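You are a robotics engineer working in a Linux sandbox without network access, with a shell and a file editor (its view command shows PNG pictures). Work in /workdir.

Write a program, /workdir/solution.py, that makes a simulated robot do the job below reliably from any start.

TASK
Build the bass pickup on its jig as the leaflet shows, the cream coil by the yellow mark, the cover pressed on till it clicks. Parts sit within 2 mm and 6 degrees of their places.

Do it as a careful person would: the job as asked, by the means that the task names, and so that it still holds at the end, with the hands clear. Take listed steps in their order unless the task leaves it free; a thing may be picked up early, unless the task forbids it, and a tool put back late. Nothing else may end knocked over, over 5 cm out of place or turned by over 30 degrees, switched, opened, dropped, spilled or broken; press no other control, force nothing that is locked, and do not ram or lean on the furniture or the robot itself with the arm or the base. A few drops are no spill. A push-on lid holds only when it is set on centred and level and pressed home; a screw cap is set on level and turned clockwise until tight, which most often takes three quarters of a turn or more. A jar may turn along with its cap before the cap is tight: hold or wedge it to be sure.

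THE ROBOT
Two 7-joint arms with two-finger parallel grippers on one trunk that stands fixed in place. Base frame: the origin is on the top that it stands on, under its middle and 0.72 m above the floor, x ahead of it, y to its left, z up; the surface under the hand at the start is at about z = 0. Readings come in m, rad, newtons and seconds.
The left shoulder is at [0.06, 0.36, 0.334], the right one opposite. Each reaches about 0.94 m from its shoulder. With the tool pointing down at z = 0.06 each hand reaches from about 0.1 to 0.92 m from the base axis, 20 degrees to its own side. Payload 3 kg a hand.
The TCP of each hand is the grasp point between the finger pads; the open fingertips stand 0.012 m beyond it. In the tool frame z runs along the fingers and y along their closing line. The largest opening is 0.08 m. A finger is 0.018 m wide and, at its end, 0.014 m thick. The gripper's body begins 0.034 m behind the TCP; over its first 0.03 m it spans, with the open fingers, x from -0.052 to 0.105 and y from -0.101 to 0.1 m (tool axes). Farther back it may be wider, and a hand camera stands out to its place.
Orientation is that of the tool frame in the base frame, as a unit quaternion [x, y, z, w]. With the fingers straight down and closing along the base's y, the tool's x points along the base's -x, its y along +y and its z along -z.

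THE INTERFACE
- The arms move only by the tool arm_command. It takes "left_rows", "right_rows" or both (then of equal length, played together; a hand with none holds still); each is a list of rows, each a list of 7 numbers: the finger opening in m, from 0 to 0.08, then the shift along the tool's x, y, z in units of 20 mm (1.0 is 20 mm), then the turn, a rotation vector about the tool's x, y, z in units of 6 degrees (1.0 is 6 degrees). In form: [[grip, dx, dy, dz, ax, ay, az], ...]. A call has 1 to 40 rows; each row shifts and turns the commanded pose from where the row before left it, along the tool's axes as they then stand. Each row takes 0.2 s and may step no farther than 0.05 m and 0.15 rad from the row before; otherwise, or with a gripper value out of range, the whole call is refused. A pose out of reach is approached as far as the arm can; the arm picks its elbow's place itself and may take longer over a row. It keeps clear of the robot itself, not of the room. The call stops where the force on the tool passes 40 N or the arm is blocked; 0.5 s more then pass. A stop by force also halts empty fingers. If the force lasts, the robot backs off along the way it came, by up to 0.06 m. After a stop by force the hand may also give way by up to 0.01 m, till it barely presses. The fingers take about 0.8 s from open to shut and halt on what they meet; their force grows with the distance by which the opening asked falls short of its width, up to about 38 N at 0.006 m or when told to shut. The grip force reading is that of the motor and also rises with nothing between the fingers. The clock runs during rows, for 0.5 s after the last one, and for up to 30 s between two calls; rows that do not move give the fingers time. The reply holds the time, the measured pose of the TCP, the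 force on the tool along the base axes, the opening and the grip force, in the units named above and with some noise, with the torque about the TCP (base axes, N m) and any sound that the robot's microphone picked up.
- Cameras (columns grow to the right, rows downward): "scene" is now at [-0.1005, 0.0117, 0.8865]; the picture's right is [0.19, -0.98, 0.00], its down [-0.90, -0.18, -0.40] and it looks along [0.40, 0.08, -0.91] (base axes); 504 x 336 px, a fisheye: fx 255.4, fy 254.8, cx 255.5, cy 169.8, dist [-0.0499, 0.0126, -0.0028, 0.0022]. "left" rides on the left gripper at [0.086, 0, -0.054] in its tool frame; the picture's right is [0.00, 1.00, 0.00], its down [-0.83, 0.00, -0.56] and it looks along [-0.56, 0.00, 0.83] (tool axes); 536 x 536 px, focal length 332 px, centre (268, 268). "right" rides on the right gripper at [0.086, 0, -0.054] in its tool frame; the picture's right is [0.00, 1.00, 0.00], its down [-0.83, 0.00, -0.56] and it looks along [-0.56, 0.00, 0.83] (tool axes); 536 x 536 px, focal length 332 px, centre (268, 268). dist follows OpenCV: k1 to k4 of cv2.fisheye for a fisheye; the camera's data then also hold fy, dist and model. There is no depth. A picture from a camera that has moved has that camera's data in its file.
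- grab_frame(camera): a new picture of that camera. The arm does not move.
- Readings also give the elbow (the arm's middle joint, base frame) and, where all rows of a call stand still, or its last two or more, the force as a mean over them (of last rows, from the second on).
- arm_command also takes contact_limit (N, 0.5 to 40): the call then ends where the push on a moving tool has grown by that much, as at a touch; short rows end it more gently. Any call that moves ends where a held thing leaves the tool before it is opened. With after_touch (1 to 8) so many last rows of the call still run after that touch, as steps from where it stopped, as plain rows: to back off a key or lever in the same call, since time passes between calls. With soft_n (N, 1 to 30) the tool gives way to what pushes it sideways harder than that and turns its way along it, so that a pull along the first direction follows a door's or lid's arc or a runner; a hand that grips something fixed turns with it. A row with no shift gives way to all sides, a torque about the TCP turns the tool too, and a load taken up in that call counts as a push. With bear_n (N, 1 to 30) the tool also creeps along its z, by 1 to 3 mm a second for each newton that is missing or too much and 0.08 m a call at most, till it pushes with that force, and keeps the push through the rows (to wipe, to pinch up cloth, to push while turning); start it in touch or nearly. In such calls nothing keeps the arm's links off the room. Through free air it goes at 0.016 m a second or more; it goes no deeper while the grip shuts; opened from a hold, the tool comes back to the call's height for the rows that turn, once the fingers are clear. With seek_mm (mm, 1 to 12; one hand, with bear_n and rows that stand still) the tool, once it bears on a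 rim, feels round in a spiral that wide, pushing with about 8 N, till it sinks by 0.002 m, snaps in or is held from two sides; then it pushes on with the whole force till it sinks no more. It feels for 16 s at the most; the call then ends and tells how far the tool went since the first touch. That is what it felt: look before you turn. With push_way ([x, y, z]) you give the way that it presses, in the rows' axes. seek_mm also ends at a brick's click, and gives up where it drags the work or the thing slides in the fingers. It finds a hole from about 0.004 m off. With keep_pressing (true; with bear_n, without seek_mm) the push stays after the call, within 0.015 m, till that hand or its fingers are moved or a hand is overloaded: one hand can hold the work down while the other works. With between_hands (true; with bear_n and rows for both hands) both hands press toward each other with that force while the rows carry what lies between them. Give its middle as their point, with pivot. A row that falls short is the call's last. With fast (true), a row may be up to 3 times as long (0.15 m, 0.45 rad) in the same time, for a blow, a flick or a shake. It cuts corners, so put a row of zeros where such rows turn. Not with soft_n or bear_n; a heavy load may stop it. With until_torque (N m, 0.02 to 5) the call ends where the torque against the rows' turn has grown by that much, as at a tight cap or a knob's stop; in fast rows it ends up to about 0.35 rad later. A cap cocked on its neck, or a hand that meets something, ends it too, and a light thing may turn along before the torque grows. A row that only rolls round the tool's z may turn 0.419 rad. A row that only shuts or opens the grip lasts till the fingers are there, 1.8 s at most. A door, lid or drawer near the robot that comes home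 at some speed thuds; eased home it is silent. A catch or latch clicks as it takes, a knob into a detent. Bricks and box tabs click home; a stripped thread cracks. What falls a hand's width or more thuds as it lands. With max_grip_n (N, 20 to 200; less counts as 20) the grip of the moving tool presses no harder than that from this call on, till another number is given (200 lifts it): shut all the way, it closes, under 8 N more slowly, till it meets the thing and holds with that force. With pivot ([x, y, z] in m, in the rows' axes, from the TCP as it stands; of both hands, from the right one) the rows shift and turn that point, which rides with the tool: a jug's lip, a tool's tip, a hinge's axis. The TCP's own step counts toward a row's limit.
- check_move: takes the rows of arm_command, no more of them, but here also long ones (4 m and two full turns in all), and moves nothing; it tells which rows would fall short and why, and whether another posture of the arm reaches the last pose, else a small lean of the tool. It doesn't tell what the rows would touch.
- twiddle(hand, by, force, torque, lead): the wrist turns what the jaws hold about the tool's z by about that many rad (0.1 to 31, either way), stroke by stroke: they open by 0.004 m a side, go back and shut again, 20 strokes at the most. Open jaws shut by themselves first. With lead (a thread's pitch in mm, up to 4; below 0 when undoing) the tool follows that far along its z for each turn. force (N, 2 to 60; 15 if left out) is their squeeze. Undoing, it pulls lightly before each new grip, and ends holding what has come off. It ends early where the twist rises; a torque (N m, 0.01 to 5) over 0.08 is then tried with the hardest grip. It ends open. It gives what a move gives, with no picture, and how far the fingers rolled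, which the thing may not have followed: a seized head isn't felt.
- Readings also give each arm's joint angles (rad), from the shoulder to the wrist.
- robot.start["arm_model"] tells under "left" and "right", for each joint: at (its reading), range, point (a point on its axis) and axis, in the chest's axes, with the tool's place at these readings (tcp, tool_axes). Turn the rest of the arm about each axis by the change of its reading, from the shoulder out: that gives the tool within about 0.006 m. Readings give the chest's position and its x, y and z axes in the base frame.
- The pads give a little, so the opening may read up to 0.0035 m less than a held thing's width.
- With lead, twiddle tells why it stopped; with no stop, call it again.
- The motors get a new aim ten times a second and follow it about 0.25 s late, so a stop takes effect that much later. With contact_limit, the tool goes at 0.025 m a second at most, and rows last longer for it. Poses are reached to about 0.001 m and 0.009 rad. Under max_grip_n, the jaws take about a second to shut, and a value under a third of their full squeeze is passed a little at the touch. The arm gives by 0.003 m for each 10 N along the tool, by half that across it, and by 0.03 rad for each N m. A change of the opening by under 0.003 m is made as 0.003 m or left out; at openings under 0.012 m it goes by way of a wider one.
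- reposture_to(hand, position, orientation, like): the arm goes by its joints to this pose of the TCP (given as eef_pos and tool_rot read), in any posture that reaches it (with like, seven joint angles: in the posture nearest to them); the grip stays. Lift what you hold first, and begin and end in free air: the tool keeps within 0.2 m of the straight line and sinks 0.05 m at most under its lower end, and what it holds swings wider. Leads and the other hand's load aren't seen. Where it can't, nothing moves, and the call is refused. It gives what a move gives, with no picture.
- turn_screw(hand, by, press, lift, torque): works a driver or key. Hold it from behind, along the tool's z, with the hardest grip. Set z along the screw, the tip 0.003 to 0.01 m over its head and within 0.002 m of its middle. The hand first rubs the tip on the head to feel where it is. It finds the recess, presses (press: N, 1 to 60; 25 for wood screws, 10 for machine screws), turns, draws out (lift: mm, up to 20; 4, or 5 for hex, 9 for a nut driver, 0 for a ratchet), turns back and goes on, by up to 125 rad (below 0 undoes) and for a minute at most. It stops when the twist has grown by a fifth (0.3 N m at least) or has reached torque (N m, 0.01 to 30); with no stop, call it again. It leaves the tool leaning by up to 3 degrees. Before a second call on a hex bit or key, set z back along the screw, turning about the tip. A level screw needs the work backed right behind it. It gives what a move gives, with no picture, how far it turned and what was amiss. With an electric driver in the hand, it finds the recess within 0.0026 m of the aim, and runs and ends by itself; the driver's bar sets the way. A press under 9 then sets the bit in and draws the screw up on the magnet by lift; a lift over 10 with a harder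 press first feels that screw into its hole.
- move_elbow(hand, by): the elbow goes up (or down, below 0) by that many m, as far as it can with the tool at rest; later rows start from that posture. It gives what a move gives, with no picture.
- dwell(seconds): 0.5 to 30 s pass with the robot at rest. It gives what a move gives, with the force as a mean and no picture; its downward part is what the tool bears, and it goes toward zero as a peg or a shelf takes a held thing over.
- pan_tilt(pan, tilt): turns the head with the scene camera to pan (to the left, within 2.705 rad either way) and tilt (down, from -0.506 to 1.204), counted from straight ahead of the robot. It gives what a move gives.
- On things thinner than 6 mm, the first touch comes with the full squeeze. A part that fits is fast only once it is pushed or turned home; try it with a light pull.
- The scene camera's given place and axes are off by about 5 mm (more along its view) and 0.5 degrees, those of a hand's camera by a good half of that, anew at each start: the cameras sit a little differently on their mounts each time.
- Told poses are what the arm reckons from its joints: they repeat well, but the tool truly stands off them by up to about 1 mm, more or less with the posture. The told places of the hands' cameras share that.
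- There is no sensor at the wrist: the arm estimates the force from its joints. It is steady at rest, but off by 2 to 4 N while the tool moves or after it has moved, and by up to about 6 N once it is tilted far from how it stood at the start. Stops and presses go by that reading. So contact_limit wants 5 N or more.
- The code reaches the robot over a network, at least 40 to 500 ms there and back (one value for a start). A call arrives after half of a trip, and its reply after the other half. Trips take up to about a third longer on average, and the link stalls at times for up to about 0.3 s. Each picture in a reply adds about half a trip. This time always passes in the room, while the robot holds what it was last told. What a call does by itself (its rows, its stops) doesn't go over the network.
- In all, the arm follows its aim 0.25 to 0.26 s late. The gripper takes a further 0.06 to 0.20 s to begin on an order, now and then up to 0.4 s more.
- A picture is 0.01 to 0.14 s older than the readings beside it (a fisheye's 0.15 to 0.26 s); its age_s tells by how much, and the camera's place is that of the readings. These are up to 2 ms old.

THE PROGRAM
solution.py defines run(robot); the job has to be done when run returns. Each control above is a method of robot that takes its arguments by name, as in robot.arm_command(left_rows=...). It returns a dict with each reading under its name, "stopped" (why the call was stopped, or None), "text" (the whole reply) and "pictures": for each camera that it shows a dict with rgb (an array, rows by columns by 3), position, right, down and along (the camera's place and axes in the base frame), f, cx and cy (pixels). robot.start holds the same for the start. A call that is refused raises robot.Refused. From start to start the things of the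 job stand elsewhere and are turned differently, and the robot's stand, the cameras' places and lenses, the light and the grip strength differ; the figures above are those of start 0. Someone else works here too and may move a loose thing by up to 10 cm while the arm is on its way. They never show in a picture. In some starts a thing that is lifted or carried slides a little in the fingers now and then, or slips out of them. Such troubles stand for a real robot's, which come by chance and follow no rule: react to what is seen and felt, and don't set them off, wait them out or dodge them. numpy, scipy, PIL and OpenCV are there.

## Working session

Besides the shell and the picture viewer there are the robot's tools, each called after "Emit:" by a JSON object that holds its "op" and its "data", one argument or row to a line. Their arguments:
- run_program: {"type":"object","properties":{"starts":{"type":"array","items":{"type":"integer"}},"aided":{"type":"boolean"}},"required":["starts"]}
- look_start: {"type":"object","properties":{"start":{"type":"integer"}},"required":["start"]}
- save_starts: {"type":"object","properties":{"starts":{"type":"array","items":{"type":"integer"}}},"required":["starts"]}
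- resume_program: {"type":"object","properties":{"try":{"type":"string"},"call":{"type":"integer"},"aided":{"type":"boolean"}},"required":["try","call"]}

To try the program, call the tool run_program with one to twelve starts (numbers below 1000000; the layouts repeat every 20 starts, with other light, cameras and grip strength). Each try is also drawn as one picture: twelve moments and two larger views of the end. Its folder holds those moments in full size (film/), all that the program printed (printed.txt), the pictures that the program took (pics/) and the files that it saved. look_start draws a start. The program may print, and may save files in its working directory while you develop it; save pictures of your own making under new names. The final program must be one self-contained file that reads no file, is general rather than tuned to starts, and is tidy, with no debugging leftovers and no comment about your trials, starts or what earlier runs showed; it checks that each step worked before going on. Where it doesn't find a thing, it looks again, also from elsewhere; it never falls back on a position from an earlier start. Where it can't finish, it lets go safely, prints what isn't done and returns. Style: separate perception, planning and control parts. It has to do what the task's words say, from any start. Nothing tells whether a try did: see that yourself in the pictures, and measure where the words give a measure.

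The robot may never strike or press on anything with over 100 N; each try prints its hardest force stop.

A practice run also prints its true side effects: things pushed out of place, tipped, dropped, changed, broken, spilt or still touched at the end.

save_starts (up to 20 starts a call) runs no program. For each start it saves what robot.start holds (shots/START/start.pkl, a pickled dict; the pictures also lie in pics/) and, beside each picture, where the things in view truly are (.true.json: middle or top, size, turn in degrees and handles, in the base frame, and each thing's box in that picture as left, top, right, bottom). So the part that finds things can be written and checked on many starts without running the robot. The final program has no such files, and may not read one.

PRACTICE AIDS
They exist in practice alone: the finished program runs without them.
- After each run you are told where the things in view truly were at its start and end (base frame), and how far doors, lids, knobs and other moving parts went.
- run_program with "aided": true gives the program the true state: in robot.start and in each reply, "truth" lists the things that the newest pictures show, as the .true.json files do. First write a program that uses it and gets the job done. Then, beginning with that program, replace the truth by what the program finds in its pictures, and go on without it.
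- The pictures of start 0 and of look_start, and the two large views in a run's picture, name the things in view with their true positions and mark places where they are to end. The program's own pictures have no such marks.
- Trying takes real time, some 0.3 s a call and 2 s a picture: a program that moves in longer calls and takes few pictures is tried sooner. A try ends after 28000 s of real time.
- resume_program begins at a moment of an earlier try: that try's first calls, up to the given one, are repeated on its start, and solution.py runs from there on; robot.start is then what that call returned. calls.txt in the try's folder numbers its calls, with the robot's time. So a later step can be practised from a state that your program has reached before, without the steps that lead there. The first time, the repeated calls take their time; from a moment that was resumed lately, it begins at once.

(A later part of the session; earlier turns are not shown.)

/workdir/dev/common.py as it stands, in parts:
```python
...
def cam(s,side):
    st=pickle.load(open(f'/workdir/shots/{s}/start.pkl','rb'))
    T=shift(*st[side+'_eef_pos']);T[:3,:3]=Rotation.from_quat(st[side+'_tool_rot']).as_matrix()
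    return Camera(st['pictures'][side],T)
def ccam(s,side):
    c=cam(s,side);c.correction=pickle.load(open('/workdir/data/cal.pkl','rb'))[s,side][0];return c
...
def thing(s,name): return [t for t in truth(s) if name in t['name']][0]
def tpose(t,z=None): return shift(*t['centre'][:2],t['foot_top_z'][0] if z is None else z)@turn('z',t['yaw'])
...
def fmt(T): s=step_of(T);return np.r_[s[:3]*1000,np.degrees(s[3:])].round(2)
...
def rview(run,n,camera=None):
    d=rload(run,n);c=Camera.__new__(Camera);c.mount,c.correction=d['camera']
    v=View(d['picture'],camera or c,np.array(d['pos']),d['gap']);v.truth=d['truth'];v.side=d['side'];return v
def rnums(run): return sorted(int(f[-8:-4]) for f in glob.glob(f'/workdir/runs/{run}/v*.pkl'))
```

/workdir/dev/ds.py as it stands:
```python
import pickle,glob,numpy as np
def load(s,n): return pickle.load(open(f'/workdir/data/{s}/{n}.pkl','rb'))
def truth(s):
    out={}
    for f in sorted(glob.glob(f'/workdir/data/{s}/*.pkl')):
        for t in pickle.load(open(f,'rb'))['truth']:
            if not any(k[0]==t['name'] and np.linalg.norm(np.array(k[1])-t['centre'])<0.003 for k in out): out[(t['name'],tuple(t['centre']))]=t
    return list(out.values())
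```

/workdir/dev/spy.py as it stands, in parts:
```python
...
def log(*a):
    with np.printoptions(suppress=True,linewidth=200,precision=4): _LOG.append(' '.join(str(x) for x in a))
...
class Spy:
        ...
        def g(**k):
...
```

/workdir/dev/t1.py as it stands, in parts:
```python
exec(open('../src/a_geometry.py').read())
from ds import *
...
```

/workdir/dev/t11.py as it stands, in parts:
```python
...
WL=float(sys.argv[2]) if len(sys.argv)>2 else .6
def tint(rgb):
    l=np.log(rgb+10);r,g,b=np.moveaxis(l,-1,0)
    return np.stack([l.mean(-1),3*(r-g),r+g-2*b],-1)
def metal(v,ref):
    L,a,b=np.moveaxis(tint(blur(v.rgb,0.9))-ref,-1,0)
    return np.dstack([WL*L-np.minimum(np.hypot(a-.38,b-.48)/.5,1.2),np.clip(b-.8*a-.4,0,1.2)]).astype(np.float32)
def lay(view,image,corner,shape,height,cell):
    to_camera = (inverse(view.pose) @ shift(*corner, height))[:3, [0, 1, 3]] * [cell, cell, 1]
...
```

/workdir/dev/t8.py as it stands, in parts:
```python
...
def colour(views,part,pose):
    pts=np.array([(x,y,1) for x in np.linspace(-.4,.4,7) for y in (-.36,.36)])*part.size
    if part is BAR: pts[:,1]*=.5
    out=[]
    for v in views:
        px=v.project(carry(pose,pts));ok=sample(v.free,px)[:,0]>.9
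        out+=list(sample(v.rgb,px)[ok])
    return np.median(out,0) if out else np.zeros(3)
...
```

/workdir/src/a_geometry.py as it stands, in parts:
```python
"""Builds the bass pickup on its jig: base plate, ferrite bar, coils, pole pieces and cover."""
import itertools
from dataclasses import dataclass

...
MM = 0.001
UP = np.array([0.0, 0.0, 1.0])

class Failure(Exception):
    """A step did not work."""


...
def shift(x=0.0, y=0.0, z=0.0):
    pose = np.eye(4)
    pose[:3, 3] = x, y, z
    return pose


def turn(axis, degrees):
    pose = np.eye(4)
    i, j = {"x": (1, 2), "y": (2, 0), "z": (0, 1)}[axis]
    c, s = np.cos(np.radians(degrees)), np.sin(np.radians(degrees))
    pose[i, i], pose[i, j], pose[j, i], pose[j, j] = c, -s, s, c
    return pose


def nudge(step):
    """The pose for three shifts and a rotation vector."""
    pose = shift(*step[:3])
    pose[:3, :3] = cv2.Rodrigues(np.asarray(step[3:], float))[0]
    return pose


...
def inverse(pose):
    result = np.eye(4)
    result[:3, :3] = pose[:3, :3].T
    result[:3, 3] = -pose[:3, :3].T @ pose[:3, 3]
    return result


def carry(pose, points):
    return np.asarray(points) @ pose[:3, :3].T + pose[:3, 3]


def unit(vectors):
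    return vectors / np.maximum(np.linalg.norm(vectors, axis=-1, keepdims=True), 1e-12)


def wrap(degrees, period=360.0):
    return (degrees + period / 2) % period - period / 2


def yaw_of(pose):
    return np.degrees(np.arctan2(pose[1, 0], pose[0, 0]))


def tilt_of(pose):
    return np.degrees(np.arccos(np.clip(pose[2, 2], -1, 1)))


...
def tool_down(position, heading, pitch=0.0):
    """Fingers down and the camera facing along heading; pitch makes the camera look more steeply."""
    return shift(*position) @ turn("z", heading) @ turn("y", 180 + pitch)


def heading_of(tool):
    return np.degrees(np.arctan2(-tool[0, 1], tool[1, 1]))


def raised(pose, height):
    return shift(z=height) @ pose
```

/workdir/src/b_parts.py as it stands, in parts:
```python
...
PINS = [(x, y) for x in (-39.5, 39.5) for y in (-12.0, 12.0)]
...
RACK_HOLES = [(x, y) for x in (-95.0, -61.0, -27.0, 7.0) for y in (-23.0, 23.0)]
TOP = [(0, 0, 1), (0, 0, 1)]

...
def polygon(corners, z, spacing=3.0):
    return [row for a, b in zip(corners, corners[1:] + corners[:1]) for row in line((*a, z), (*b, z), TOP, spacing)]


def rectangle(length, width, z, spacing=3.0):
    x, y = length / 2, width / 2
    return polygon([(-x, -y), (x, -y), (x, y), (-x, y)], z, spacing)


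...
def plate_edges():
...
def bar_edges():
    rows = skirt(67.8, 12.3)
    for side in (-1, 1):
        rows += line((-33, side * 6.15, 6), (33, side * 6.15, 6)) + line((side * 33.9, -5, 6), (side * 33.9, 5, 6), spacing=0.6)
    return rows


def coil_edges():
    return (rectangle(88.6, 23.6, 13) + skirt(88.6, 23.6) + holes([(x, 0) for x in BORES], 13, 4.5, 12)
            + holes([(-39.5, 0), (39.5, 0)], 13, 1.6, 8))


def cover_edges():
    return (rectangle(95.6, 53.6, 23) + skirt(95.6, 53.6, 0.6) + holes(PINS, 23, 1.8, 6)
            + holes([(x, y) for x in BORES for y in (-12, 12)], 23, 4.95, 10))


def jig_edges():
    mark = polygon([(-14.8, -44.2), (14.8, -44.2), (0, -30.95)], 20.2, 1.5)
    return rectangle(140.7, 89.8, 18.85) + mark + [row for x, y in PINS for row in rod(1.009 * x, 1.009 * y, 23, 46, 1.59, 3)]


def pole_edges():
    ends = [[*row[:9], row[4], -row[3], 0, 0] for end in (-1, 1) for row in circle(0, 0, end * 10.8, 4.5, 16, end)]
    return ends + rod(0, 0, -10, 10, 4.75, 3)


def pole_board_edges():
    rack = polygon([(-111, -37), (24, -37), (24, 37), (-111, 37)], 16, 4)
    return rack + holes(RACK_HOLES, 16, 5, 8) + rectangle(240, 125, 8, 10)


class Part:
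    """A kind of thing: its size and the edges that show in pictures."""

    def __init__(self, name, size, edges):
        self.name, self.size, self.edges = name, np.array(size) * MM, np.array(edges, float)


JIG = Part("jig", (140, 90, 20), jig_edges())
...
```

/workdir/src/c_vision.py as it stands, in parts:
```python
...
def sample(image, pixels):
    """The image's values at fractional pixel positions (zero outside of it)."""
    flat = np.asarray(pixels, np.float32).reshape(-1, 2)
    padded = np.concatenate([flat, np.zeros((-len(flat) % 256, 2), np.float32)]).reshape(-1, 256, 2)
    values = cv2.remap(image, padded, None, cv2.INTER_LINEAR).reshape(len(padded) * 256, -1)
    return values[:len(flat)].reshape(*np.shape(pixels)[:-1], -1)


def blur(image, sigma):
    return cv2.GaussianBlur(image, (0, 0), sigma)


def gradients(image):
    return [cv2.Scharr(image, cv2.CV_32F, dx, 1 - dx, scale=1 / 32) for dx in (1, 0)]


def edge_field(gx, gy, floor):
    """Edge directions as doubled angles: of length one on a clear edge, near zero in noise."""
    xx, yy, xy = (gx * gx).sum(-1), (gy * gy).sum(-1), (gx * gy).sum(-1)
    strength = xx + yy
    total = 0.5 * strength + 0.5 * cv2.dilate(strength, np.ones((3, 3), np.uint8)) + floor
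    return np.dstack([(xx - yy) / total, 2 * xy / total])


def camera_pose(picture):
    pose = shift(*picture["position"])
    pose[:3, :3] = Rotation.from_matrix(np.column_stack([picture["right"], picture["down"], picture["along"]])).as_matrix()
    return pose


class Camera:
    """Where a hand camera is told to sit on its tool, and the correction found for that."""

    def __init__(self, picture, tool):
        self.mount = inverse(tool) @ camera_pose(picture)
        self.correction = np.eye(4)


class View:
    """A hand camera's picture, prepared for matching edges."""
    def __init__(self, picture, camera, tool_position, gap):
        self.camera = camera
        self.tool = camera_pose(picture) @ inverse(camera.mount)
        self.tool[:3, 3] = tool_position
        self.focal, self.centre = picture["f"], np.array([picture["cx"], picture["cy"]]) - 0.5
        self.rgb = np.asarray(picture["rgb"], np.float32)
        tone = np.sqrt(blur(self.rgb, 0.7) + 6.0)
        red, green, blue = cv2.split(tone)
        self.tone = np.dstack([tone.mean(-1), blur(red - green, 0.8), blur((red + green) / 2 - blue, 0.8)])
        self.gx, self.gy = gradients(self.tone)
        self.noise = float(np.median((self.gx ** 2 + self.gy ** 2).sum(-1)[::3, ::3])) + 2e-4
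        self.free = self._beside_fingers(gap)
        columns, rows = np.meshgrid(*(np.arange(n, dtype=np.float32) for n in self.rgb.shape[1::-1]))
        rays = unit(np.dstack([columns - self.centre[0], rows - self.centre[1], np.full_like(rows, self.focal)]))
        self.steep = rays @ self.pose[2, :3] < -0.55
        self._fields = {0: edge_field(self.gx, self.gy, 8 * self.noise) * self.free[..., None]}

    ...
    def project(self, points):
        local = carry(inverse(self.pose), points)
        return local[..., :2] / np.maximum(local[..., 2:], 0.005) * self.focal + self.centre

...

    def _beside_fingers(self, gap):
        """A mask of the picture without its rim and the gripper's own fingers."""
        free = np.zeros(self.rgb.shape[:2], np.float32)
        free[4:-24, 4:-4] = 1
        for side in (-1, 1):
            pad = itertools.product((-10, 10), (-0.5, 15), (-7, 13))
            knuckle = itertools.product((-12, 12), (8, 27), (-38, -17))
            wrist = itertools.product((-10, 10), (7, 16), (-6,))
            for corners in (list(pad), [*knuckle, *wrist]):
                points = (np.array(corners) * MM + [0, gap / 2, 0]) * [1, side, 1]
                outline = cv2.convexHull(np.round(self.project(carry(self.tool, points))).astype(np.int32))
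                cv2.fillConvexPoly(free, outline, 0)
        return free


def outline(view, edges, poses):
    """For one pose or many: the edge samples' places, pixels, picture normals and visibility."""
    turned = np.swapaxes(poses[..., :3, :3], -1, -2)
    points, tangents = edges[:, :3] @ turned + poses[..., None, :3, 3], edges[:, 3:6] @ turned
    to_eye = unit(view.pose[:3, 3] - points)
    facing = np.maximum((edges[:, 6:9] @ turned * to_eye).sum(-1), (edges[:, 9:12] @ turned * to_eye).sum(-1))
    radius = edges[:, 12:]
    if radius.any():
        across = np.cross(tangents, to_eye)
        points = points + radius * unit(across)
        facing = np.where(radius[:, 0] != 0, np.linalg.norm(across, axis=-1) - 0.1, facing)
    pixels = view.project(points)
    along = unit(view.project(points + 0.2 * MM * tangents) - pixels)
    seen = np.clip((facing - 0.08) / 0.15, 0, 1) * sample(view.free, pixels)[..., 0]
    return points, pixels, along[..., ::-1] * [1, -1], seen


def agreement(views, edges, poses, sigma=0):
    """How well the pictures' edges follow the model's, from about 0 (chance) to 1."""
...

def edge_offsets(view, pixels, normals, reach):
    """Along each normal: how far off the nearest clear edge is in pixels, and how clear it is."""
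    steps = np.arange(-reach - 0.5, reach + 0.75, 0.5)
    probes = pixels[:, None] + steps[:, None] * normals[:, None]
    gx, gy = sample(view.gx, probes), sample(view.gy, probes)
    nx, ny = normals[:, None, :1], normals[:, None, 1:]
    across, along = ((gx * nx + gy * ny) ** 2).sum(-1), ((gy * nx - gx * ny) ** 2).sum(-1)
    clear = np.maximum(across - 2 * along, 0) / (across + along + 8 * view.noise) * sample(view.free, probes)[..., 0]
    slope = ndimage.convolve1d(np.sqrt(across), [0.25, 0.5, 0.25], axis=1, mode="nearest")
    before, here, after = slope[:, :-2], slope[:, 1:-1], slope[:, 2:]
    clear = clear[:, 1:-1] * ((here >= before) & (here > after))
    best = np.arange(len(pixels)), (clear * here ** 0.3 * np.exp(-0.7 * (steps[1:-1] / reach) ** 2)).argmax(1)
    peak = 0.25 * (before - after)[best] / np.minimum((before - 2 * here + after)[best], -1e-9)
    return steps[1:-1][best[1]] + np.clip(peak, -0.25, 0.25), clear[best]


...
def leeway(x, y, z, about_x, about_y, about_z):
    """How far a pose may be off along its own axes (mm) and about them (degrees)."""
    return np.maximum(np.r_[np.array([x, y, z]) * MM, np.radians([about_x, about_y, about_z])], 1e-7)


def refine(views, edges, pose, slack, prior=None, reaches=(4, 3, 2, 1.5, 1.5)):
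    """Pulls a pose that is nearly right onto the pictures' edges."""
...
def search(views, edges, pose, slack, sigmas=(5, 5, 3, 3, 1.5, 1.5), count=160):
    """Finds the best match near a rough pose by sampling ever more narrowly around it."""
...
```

View /tmp/m1.png

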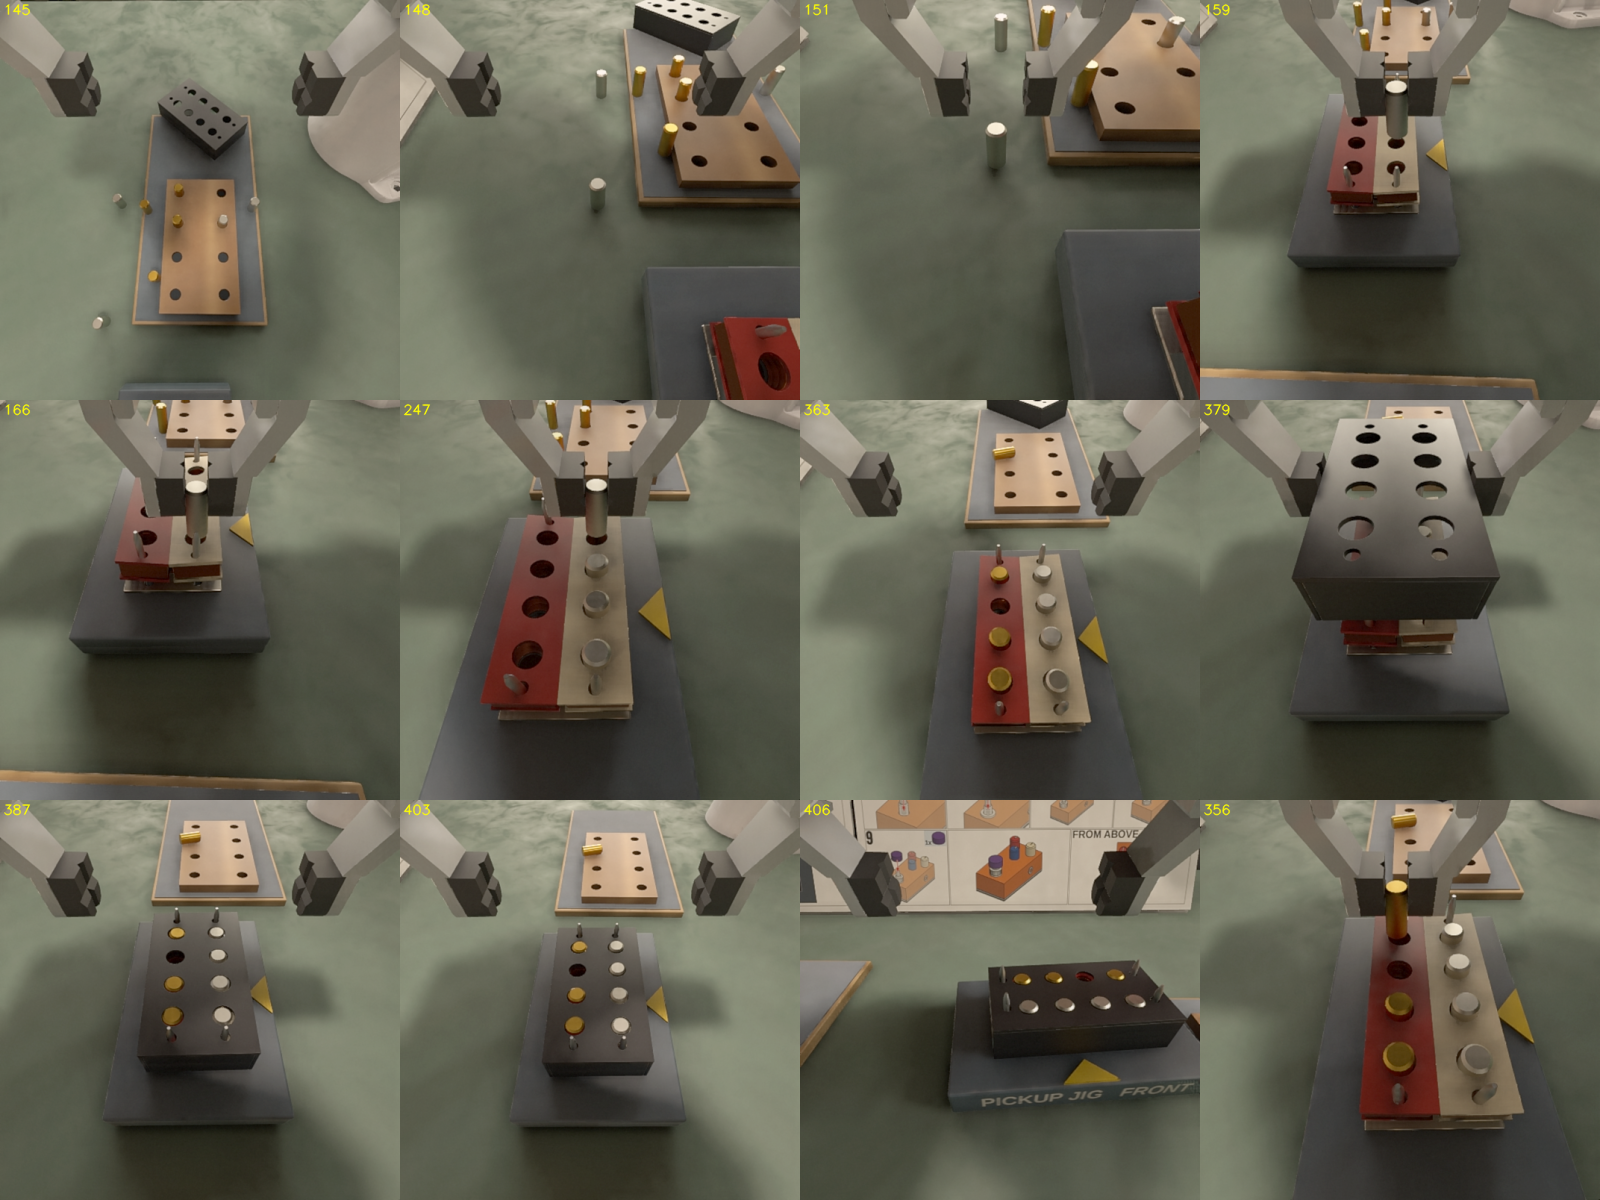

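```bash
cd /workdir/dev; cat > t17.py <<'E'
from common import *
for s in (0,12,16):
    J=np.array(thing(s,'jig')['centre']);J[2]=0
    for n in 'p0 p1 p2 p3 p4 p5 c0 c1 c2'.split():
        T=load(s,n)['tool'];h=heading_of(T);print(s,n,((T[:3,3]-J)*1000).round(),round(h),fmt(inverse(tool_down(T[:3,3],h))@T)[4],end=' | ')
    print()
st=pickle.load(open('/workdir/shots/0/start.pkl','rb'));print(st['arm_model']['left']['range'],st.keys())
print([t for t in truth(0) if 'leaf' in t['name'] or 'mic' in t['name']])
for s in range(20):
    st=pickle.load(open(f'/workdir/shots/{s}/start.pkl','rb'));print(s,np.array(st['left_eef_pos']),np.array(st['right_eef_pos']),thing(s,'mic')['centre'])
# single view jig refine in run 010
for n in rnums('010_start12'):
    v=rview('010_start12',n);t=[t for t in v.truth if 'jig' in t['name']]
    if not t or n<36: continue
    J=tpose(t[0],0)
    if np.linalg.norm((v.tool-J)[:2,3])>0.05: continue
    Q=refine([v],JIG.edges,J,leeway(2,2,0,0,0,2));print(n,fmt(inverse(J)@Q)[[0,1,5]],round(agreement([v],JIG.edges,Q),2),end=' | ')
E
python t17.py
```

```text
0 p0 [ -20. -187.  172.] -90 12.18 | 0 p1 [ -20. -307.  174.] -90 8.44 | 0 p2 [ -33. -299.  163.] -131 11.35 | 0 p3 [ -49. -170.  152.] 180 15.06 | 0 p4 [   2. -170.  153.] 0 12.06 | 0 p5 [   2. -291.  153.] 0 12.06 | 0 c0 [ 40. 176. 192.] 90 9.82 | 0 c1 [ 37. 271. 192.] 75 5.14 | 0 c2 [ 71. 224. 173.] 20 9.89 | 
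12 p0 [ -20. -187.  172.] -90 12.02 | 12 p1 [ -19. -266.  173.] -90 9.33 | 12 p2 [ -20. -267.  173.] -90 9.33 | 12 p3 [ -49. -170.  152.] -180 15.06 | 12 p4 [   2. -170.  153.] 0 11.93 | 12 p5 [   2. -290.  154.] 0 12.05 | 12 c0 [ 40. 177. 192.] 90 9.98 | 12 c1 [ 38. 272. 192.] 75 5.23 | 12 c2 [ 72. 223. 174.] 20 9.89 | 
16 p0 [ -21. -187.  172.] -90 12.09 | 16 p1 [ -20. -231.  173.] -90 10.95 | 16 p2 [ -20. -231.  173.] -90 10.79 | 16 p3 [ -49. -171.  152.] 180 15.17 | 16 p4 [   2. -170.  154.] 0 11.93 | 16 p5 [   2. -290.  152.] 0 11.93 | 16 c0 [ 40. 176. 192.] 90 10.23 | 16 c1 [ 38. 271. 192.] 75 5.23 | 16 c2 [ 72. 224. 172.] 20 10.11 | 
[[-2.86234, 2.86234], [-1.72788, 1.72788], [-2.86234, 2.86234], [0.10472, 3.03687], [-2.86234, 2.86234], [-0.57596, 3.12414], [-3.64774, 2.07694]] dict_keys(['stopped', 'text', 'time_s', 'left_eef_pos', 'left_tool_rot', 'left_contact_force', 'left_wrist_torque', 'left_finger_gap', 'left_finger_force', 'left_joint angles', 'left_elbow', 'right_eef_pos', 'right_tool_rot', 'right_contact_force', 'right_wrist_torque', 'right_finger_gap', 'right_finger_force', 'right_joint angles', 'right_elbow', 'chest position', 'chest axes', 'head pan, tilt', 'pictures', 'arm_model'])
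[{'name': 'pickup leaflet', 'centre': [0.604, 0.455, 0.133], 'size': [0.42, 0.193, 0.265], 'yaw': -90.0, 'tilt': 0, 'foot_top_z': [0.0, 0.265]}, {'name': 'pedal leaflet', 'centre': [0.604, 0.03, 0.133], 'size': [0.42, 0.193, 0.265], 'yaw': -90.0, 'tilt': 0, 'foot_top_z': [0.0, 0.265]}, {'name': 'boom microphone', 'centre': [0.48, -0.12, 0.287], 'size': [0.046, 0.046, 0.125], 'yaw': 90.0, 'tilt': 180, 'foot_top_z': [0.225, 0.35]}]
0 [0.47 0.11 0.33] [ 0.59 -0.3   0.25] [0.48, -0.12, 0.287]
1 [ 0.48 -0.05  0.27] [ 0.41 -0.56  0.35] [0.48, -0.22, 0.287]
2 [0.48 0.09 0.29] [ 0.57 -0.35  0.31] [0.48, -0.12, 0.287]
3 [ 0.48 -0.02  0.25] [ 0.4  -0.47  0.27] [0.48, -0.22, 0.287]
4 [0.51 0.17 0.32] [ 0.57 -0.22  0.34] [0.48, -0.12, 0.287]
5 [0.48 0.1  0.34] [ 0.51 -0.32  0.35] [0.48, -0.12, 0.287]
6 [0.48 0.09 0.29] [ 0.46 -0.26  0.31] [0.48, -0.12, 0.287]
7 [0.47 0.13 0.25] [ 0.49 -0.28  0.33] [0.48, -0.12, 0.287]
8 [0.5  0.12 0.26] [ 0.46 -0.24  0.33] [0.48, -0.12, 0.287]
9 [0.48 0.08 0.26] [ 0.49 -0.27  0.31] [0.48, -0.12, 0.287]
10 [0.48 0.05 0.26] [ 0.5  -0.4   0.27] [0.48, -0.17, 0.287]
11 [0.41 0.02 0.31] [ 0.48 -0.47  0.3 ] [0.43, -0.17, 0.287]
12 [0.49 0.01 0.27] [ 0.49 -0.45  0.29] [0.48, -0.22, 0.287]
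13 [0.48 0.03 0.26] [ 0.5  -0.47  0.27] [0.48, -0.22, 0.287]
14 [0.45 0.17 0.32] [ 0.58 -0.26  0.34] [0.48, -0.12, 0.287]
15 [ 0.48 -0.04  0.26] [ 0.34 -0.43  0.33] [0.48, -0.22, 0.287]
16 [0.41 0.02 0.35] [ 0.45 -0.36  0.26] [0.43, -0.17, 0.287]
17 [0.48 0.05 0.33] [ 0.56 -0.39  0.25] [0.48, -0.17, 0.287]
18 [ 0.41 -0.06  0.32] [ 0.43 -0.52  0.34] [0.48, -0.22, 0.287]
19 [0.47 0.11 0.3 ] [ 0.54 -0.34  0.35] [0.48, -0.12, 0.287]
51 [-0.16 -0.13  0.62] 0.43 | 59 [-0.16  0.05  0.36] 0.6 | 73 [0.05 0.04 0.33] 0.59 | 85 [-0.01  0.21  0.4 ] 0.61 | 99 [-0.02  0.01  0.34] 0.56 | 111 [-0.37  0.1   0.42] 0.54 | 125 [ 0.17 -0.42  0.54] 0.5 | 137 [-0.03  0.01  0.45] 0.47 | 159 [0.43 0.07 0.31] 0.48 | 166 [-0.1   0.02  0.07] 0.45 | 173 [0.86 0.17 0.12] 0.44 | 187 [0.79 0.   0.2 ] 0.47 | 194 [-0.01 -0.1   0.08] 0.44 | 201 [0.42 0.07 0.27] 0.42 | 215 [-0.35  0.27  0.26] 0.47 | 218 [-0.45  0.06  0.06] 0.51 | 225 [-0.23 -0.1   0.22] 0.43 | 240 [ 0.11  0.   -0.04] 0.5 | 247 [ 0.2   0.15 -0.1 ] 0.48 | 254 [-0.04  0.08  0.03] 0.49 | 268 [ 0.36 -0.14  0.23] 0.49 | 271 [ 0.11 -0.3   0.04] 0.45 | 278 [ 1.   -0.23  0.13] 0.42 | 292 [ 0.47 -0.32  0.17] 0.46 | 295 [ 0.04 -0.4  -0.03] 0.41 | 302 [ 0.63 -0.2   0.14] 0.44 | 316 [-0.4  -0.09  0.12] 0.46 | 323 [-0.2  -0.23  0.01] 0.43 | 330 [-0.38 -0.23  0.08] 0.47 | 345 [ 0.12 -0.21 -0.12] 0.51 | 352 [ 0.2  -0.49 -0.02] 0.43 | 356 [ 0.06 -0.44  0.04] 0.47 | 363 [ 0.42 -0.3  -0.19] 0.5 | 379 [-0.25 -0.33  0.02] 0.11 | 387 [-0.11  0.01  0.28] 0.36 | 403 [0.28 0.09 0.24] 0.36 | 406 [ 0.45  0.39 -0.34] 0.35 | 
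```

```bash
cd /workdir && python - <<'E'
import re
p='src/a_geometry.py';s=open(p).read()
s=s.replace("import itertools\n","import copy\nimport itertools\n")
s=s.replace('''class Failure(Exception):
    """A step did not work."""
''','''class Setback(Exception):
    """Something went wrong that another attempt may put right."""
''')
s=s.replace('''def raised(pose, height):
    return shift(z=height) @ pose
''','''def raised(pose, height):
    return shift(z=height) @ pose


def at_least(pose, height):
    return raised(pose, max(height - pose[2, 3], 0.0))


def plumbed(pose):
    """The nearest pose whose z axis is vertical."""
    axis = np.cross(pose[:3, 2], UP) @ pose[:3, :3]
    return pose @ nudge(np.r_[0, 0, 0, unit(axis) * np.radians(tilt_of(pose))])


def box(x, y, z):
    """A box between pairs of bounds in mm: the pose of its middle, with axes as long as its half edges."""
    low, high = np.transpose([x, y, z]) * MM
    return shift(*(low + high) / 2) @ np.diag([*(high - low) / 2, 1.0])


def corners_of(block):
    return carry(block, list(itertools.product((-1, 1), repeat=3)))


def separation(first, second):
    """The gap between each of the first boxes and each of the second; below zero where they overlap."""
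    a, b = np.broadcast_arrays(np.swapaxes(first[:, None, :3], -1, -2), np.swapaxes(second[None, :, :3], -1, -2))
    edges, between = np.concatenate([a[..., :3, :], b[..., :3, :]], -2), b[..., 3:, :] - a[..., 3:, :]
    crossed = np.cross(a[..., :3, None, :], b[..., None, :3, :]).reshape(*a.shape[:2], 9, 3)
    axes = np.swapaxes(unit(np.concatenate([edges, crossed + 1e-11], -2)), -1, -2)
    return (np.abs(between @ axes).sum(-2) - np.abs(edges @ axes).sum(-2)).max(-1)
''')
open(p,'w').write(s)

p='src/b_parts.py';s=open(p).read()
i=s.index('class Part:')
s=s[:i]+'''def coil_board_edges():
    rests = [row for x, half in RESTS for row in polygon([(x - half, -55), (x + half, -55), (x + half, -25), (x - half, -25)], 16)]
    return rests + rectangle(240, 170, 8, 6)


def block(length, width, low, high, x=0.0, y=0.0):
    return box((x - length / 2, x + length / 2), (y - width / 2, y + width / 2), (low, high))


def patch(xs, ys, z):
    return [(x, y, z) for x in xs for y in ys]


class Part:
    """A kind of thing: the boxes it fills (its body first), its edges and some points that show its colour."""

    def __init__(self, name, boxes, edges, spots=()):
        self.name, self.boxes = name, np.array(boxes)
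        self.edges, self.spots = np.array(edges, float), np.array(spots, float) * MM
        self.length, self.width, self.height = 2 * self.boxes[0].diagonal()[:3]


ALONG = range(-30, 31, 10)
JIG = Part("jig", [block(140, 90, 0, 20)] + [block(3, 3, 20, 53, *pin) for pin in PINS], jig_edges(),
           patch((-3, 0, 3), (-41, -38), 20))
POLE_BOARD = Part("pole board", [block(240, 125, 0, 8), block(135, 74, 8, 16, -43.5)], pole_board_edges())
COIL_BOARD = Part("coil board", [block(240, 170, 0, 8)] + [block(2 * half, 30, 8, 16, x, -40) for x, half in RESTS],
                  coil_board_edges())
PLATE = Part("base plate", [block(90, 48, 0, 8)], plate_edges(), patch(ALONG, (-16, 16), 2))
BAR = Part("ferrite bar", [block(68, 12, 0, 6)], bar_edges(), patch(ALONG, (-2, 2), 6))
CREAM = Part("cream coil", [block(88, 23.5, 0, 13)], coil_edges(), patch(ALONG, (-8.3, 8.3), 13))
RED = Part("red coil", [block(88, 23.5, 0, 13)], coil_edges(), patch(ALONG, (-8.3, 8.3), 13))
SILVER = Part("silver pole piece", [block(9.5, 9.5, -11, 11)], pole_edges(), patch((-2, 0, 2), (-2, 0, 2), 11))
GOLD = Part("gold pole piece", [block(9.5, 9.5, -11, 11)], pole_edges(), patch((-2, 0, 2), (-2, 0, 2), 11))
COVER = Part("cover", [block(96, 54, 0, 23)], cover_edges(), patch(ALONG, (-22, 0, 22), 23))
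POLES = (SILVER, GOLD)
BOARDS = (POLE_BOARD, COIL_BOARD)

# The gripper in its tool frame; a finger's y counts from the face of its pad.
FINGER = np.array([box((-9, 9), (0, 14), (-6, 12)), box((-10, 10), (6, 20), (-13, -6)), box((-12, 12), (7, 27), (-38, -13))])
HAND = np.array([box((-17, 17), (-100, 100), (-50, -34)), box((-30, 30), (-100, 100), (-100, -50)),
                 box((-52, 0), (-22, 22), (-100, -46)), box((0, 106), (-23, 23), (-90, -42)),
                 box((-48, 48), (-48, 48), (-290, -100))])
FINGERTIP = 12 * MM


def fingers(opening):
    one = shift(y=opening / 2) @ FINGER
    return np.concatenate([one, turn("z", 180) @ one])


'''
s=s.replace('TOP = [(0','RESTS = [(-80, 5), (-30, 5), (38, 3), (82, 3)]\nTOP = [(0')
open(p,'w').write(s)

p='src/c_vision.py';s=open(p).read()
i=s.index('    def _beside_fingers');j=s.index('def outline')
s=s[:i]+'''    def without(self, boxes):
        """The same view, blind to what the boxes cover."""
        view = copy.copy(self)
        view._cover(boxes)
        return view

    def _cover(self, boxes):
        covered = np.zeros(self.free.shape, np.uint8)
        for block in boxes:
            pixels = np.clip(self.project(corners_of(block)), -4000, 4000)
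            cv2.fillConvexPoly(covered, cv2.convexHull(np.round(pixels).astype(np.int32)), 1)
        self.free = self.free * (1 - cv2.dilate(covered, np.ones((7, 7), np.uint8)))


'''+s[j:]
s=s.replace('''        self.free = self._beside_fingers(gap)
''','''        self.tint = tint(blur(self.rgb, 0.9))
        self.free = np.zeros(self.rgb.shape[:2], np.float32)
        self.free[4:-24, 4:-4] = 1
        self._cover(self.tool @ fingers(gap))
''')
s=s.replace('''def camera_pose(''','''def tint(rgb):
    """Brightness, redness and yellowness on a logarithmic scale."""
    red, green, blue = cv2.split(np.log(rgb + 10))
    return np.dstack([(red + green + blue) / 3, 3 * (red - green), red + green - 2 * blue])


def camera_pose(''')
s=s.replace('''"""Where a hand camera is told to sit on its tool, and the correction found for that."""''','''"""Where a hand camera is told to sit on its tool, the correction found for that, and how it shows grey."""''')
s=s.replace('''        self.correction = np.eye(4)
''','''        self.correction = np.eye(4)
        self.grey = np.zeros(3, np.float32)
        self.calibrated = False
''')
s=s.replace('''def edge_offsets(''','''def tint_at(views, points):
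    """The median tint of the points, against the jig's grey."""
    tints = []
    for view in views:
        pixels = view.project(points)
        tints += list((sample(view.tint, pixels) - view.camera.grey)[sample(view.free, pixels)[:, 0] > 0.9])
    return np.median(tints, 0) if tints else np.full(3, np.nan)


def edge_offsets(''')
open(p,'w').write(s)
E
cat > src/d_finding.py <<'E'
# ======================================================================== perception: finding things

@dataclass(eq=False)
class Thing:
    part: Part
    pose: np.ndarray
    score: float = 1.0

    @property
    def place(self):
        return self.pose[:2, 3]

    @property
    def boxes(self):
        return self.pose @ self.part.boxes

    @property
    def lying(self):
        return self.part in POLES and tilt_of(self.pose) > 45


class Grid:
    """Square cells over a level area."""

    def __init__(self, middle, half, cell):
        self.cell, self.corner = cell, np.asarray(middle) - half
        self.shape = tuple(fft.next_fast_len(int(n)) for n in (2 * np.ones(2) * half / cell)[::-1])
        self.places = self.corner + np.dstack(np.indices(self.shape)[::-1]) * cell

    def lay(self, view, image, height):
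        """The image as if painted on a level plane, and the cells that it shows."""
        to_camera = (inverse(view.pose) @ shift(*self.corner, height))[:3, [0, 1, 3]] * [self.cell, self.cell, 1]
        lens = np.array([[view.focal, 0, view.centre[0]], [0, view.focal, view.centre[1]], [0, 0, 1]])
        laid = cv2.warpPerspective(np.dstack([image, view.free * view.steep]), lens @ to_camera, self.shape[::-1],
                                   flags=cv2.INTER_LINEAR | cv2.WARP_INVERSE_MAP)
        rows, columns = np.ogrid[:self.shape[0], :self.shape[1]]
        ahead = to_camera[2, 0] * columns + to_camera[2, 1] * rows + to_camera[2, 2] > 0
        return laid[..., :-1], (cv2.erode(laid[..., -1], np.ones((5, 5), np.uint8)) > 0.99) & ahead

    def under(self, block):
        """The cells that a box lies over."""
        mask = np.zeros(self.shape, np.uint8)
        cells = np.round((corners_of(block)[:, :2] - self.corner) / self.cell).astype(np.int32)
        return cv2.fillConvexPoly(mask, cv2.convexHull(cells), 1).astype(bool)

    def relief(self, things):
        """How high the things stand over each cell, in whole millimetres."""
        heights = np.zeros(self.shape, np.float32)
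        for thing in things:
            for part_box in thing.boxes:
                heights = np.maximum(heights, self.under(part_box) * np.float32(round(corners_of(part_box)[:, 2].max() / MM)))
        for board in (thing for thing in things if thing.part is POLE_BOARD):
            for hole in carry(board.pose, np.c_[RACK_HOLES, np.zeros(len(RACK_HOLES))] * MM):
                heights[(np.linalg.norm(self.places - hole[:2], axis=-1) < 5 * MM) & (heights == 16)] = 8
        return heights


def peaks_of(scores, floor):
    peaks = map(tuple, np.argwhere((scores == ndimage.maximum_filter(scores, 7)) & (scores > floor)))
    return sorted(peaks, key=lambda peak: -scores[peak])


def proposals(views, edges, levels, yaws, grid, count):
    """Likely poses of a thing that rests at one of the levels, best first: its plan is slid over the grid."""
    spectra = []
    for level in levels:
        field, cover = np.zeros(grid.shape, np.complex64), np.zeros(grid.shape, np.float32)
        for view in views:
            tone, seen = grid.lay(view, view.tone, level + np.median(edges[:, 2]))
            field += edge_field(*gradients(tone), 14 * view.noise) @ [1, 1j] * seen
            cover += seen
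        spectra.append(ndimage.fourier_gaussian(fft.fft2(field / (cover + 0.7)), 0.8))
    best, choice = np.full(grid.shape, -1, np.float32), np.zeros((*grid.shape, 2))
    for yaw in yaws:
        places, tangents = carry(turn("z", yaw), edges[:, :3]), carry(turn("z", yaw), edges[:, 3:6])
        template = np.zeros(grid.shape, np.complex64)
        np.add.at(template, tuple(np.round(places[:, 1::-1] / grid.cell).astype(int).T), -(tangents @ [1, 1j, 0]) ** 2)
        template = fft.fft2(template / len(edges)).conj()
        for level, spectrum in zip(levels, spectra):
            scores = fft.ifft2(spectrum * template).real
            choice[scores > best] = level, yaw
            best = np.maximum(best, scores)
    return [shift(*grid.places[peak], choice[peak][0]) @ turn("z", choice[peak][1]) for peak in peaks_of(best, 0.02)[:count]]


@dataclass
class Looks:
    """What it takes to accept a match: its agreement, and bounds on brightness, redness and yellowness."""
    agreement: float
    slack: np.ndarray
    low: tuple = (-9, -9, -9)
    high: tuple = (9, 9, 9)


LEVEL_SLACK = leeway(2, 2, 0, 0, 0, 2)
LOOKS = {
    JIG: Looks(0.25, LEVEL_SLACK),
    POLE_BOARD: Looks(0.3, LEVEL_SLACK),
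    COIL_BOARD: Looks(0.25, LEVEL_SLACK),
    PLATE: Looks(0.45, leeway(2, 2, 4, 4, 3, 2)),
    BAR: Looks(0.40, leeway(2, 2, 4, 4, 3, 2)),
    CREAM: Looks(0.55, leeway(2, 3, 4, 14, 6, 2)),
    RED: Looks(0.55, leeway(2, 3, 4, 14, 6, 2)),
    COVER: Looks(0.43, leeway(2, 2, 4, 5, 4, 2)),
}


def right_colour(views, part, pose):
    if not len(part.spots):
        return True
    seen = tint_at(views, carry(pose, part.spots))
    return np.all(seen > LOOKS[part].low) and np.all(seen < LOOKS[part].high)


def matches(views, part, middle, half, levels):
    top = part.edges[(part.edges[:, 12] == 0) & (part.edges[:, 8] > 0.5)]
    if part in (JIG, *BOARDS):
        levels, yaws, cell = [0.0], np.arange(0, 360, 2), 2 * MM
    else:
        yaws, cell = np.arange(0, 180, 3), 1.5 * MM
    slack = LOOKS[part].slack
    for pose in proposals(views, top, levels, yaws, Grid(middle, half + part.length / 2, cell), 8):
        pose = refine(views, part.edges, search(views, part.edges, pose, slack, sigmas=(3, 3, 1.5, 1.5)), slack)
        yield Thing(part, pose, agreement(views, part.edges, pose))


E
cd dev; cat > t18.py <<'E'
from common import *
import collections,re
def greycam(s,side):
    c=ccam(s,side);pts=carry(tpose(thing(s,'jig')),np.array([(x,y,20) for x in range(-60,61,20) for y in(-25,0,30)])*MM)
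    c.grey=tint_at([view(s,f'j{side[0]}{i}',c) for i in range(4)],pts);return c
if __name__=='__main__':
  res=collections.defaultdict(list)
  for s in range(20):
    J=np.array(thing(s,'jig')['centre'][:2]);cr,cl=greycam(s,'right'),greycam(s,'left')
    R=[view(s,n,cr) for n in('c0','c1','c2')];L=[view(s,n,cl) for n in('p0','p1','p3','p4','p5')];F=[view(s,'find',cam(s,'left'))]
    aR=J+[0,.24];aL=J-[0,.24];h=np.array([.16,.17]);t0=time.time()
    for part,name,V,mid in [(JIG,'jig',F,np.array([.28,0])),(COIL_BOARD,'coil board',R,aR),(POLE_BOARD,'pole board',L,aL),(PLATE,'plate',R,aR),(BAR,'ferrite',R,aR),(CREAM,'cream',R,aR),(RED,'red',R,aR),(COVER,'cover',L,aL)]:
        t=thing(s,name)
        for i,m in enumerate(matches(V,part,mid,h,[0,.008,.016])):
            q=m.pose;c=carry(q,[0,0,part.height/2]);e=(c-t['centre'])*1000
            ok=np.linalg.norm(e[:2])<6 and abs(wrap(yaw_of(q)-t['yaw'],360 if part in(JIG,*BOARDS) else 180))<7
            res[name].append((s,ok,i,m.score,*(tint_at(V,carry(q,part.spots)) if len(part.spots) else (0,0,0)),np.linalg.norm(e[:2])))
    print(s,round(time.time()-t0,1),end=' ',flush=True)
  print();pickle.dump(res,open('/tmp/res.pkl','wb'))
  for k,v in res.items():
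    v=np.array(v);g=np.array([max(v[(v[:,0]==s)&(v[:,1]==1)],key=lambda r:r[3],default=np.zeros(8)) for s in range(20)])
    print(k,'good min',g[:,2:7].min(0),'max',g[:,2:7].max(0),'beaten',[s for s in range(20) if v[v[:,0]==s,3].max()>g[s,3]])
    b=v[v[:,1]==0];print(b[np.argsort(-b[:,3])[:5]][:,[0,3,4,5,6,7]])
E
python t18.py
```

```text
0 4.7 1 4.5 2 4.5 3 4.2 4 4.5 5 4.8 6 4.5 7 4.3 8 4.3 9 4.6 10 4.9 11 4.7 12 4.8 13 4.8 14 4.9 15 4.7 16 4.6 17 4.7 18 4.5 19 4.9 
jig good min [0.   0.39 3.92 0.4  2.45] max [1.   0.69 5.   0.87 3.45] beaten [5, 14, 16]
[[ 16.     0.51   4.91   0.01   0.08 179.7 ]
 [ 10.     0.49   4.83  -0.36  -0.14 187.75]
 [ 10.     0.49   4.7    0.73   1.05 180.59]
 [ 14.     0.49   4.98   0.05   0.03 184.42]
 [ 18.     0.46   4.78   0.36   0.44 153.31]]
coil board good min [0. 0. 0. 0. 0.] max [0.  0.5 0.  0.  0. ] beaten [0, 2, 5, 6, 18]
[[ 2.    0.39  0.    0.    0.    0.2 ]
 [ 6.    0.38  0.    0.    0.    0.27]
 [ 5.    0.33  0.    0.    0.    1.66]
 [ 0.    0.33  0.    0.    0.    1.17]
 [18.    0.32  0.    0.    0.    0.54]]
pole board good min [0.   0.58 0.   0.   0.  ] max [0.   0.77 0.   0.   0.  ] beaten []
[[18.    0.68  0.    0.    0.   86.56]
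 [ 7.    0.66  0.    0.    0.   86.63]
 [13.    0.66  0.    0.    0.   87.29]
 [12.    0.66  0.    0.    0.   86.94]
 [16.    0.65  0.    0.    0.   86.68]]
plate good min [0.   0.53 0.08 0.31 0.43] max [0.   0.7  1.26 0.68 0.79] beaten []
[[19.    0.43  0.41  0.29  0.39 97.28]
 [ 7.    0.42  0.6   0.31  0.49 97.68]
 [11.    0.41  0.61  0.38  0.54 93.3 ]
 [19.    0.41  0.25  0.3   0.39 96.62]
 [ 7.    0.41  0.56  0.31  0.48 95.64]]
ferrite good min [ 0.    0.46 -0.44  0.38  0.34] max [5.   0.63 0.52 0.68 0.65] beaten []
[[ 17.     0.51   0.31   0.23   0.34 178.61]
 [ 10.     0.5    0.61   0.13   0.2  102.44]
 [  9.     0.48   0.43   0.11   0.14 172.47]
 [ 17.     0.48   0.57   0.32   0.49  78.19]
 [ 19.     0.48   0.4    0.36   0.42  78.28]]
cream good min [0.   0.65 0.66 0.42 0.67] max [4.   0.85 0.99 0.59 0.82] beaten [0, 1, 2, 3, 4, 5, 6, 7, 8, 9, 10, 11, 13, 14, 16, 17, 18, 19]
[[  4.     0.88  -0.     3.68   1.62 150.26]
 [ 13.     0.88   0.24   2.94   1.29 194.34]
 [  7.     0.87   0.04   3.66   1.64 199.29]
 [ 10.     0.87   0.58   2.92   1.4  160.39]
 [ 11.     0.86  -0.11   3.69   1.7  148.77]]
red good min [ 0.    0.74 -0.31  2.92  1.29] max [2.   0.88 0.58 3.78 1.7 ] beaten [12, 15]
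[[ 15.     0.85   0.7    0.52   0.73 107.98]
 [ 11.     0.83   0.72   0.58   0.82 149.8 ]
 [ 12.     0.82   0.68   0.56   0.77 104.51]
 [ 19.     0.82   0.67   0.51   0.75 142.69]
 [ 17.     0.81   0.69   0.57   0.79  78.92]]
cover good min [ 0.    0.49 -0.22  0.16  0.12] max [6.   0.73 0.17 0.29 0.3 ] beaten []
[[12.    0.4   0.07  0.22  0.24 19.09]
 [ 4.    0.38 -0.05  0.26  0.22 18.64]
 [ 4.    0.37 -0.05  0.26  0.22 18.35]
 [ 7.    0.37 -0.18  0.21  0.23 18.62]
 [16.    0.37  0.16  0.18  0.14 18.5 ]]
```

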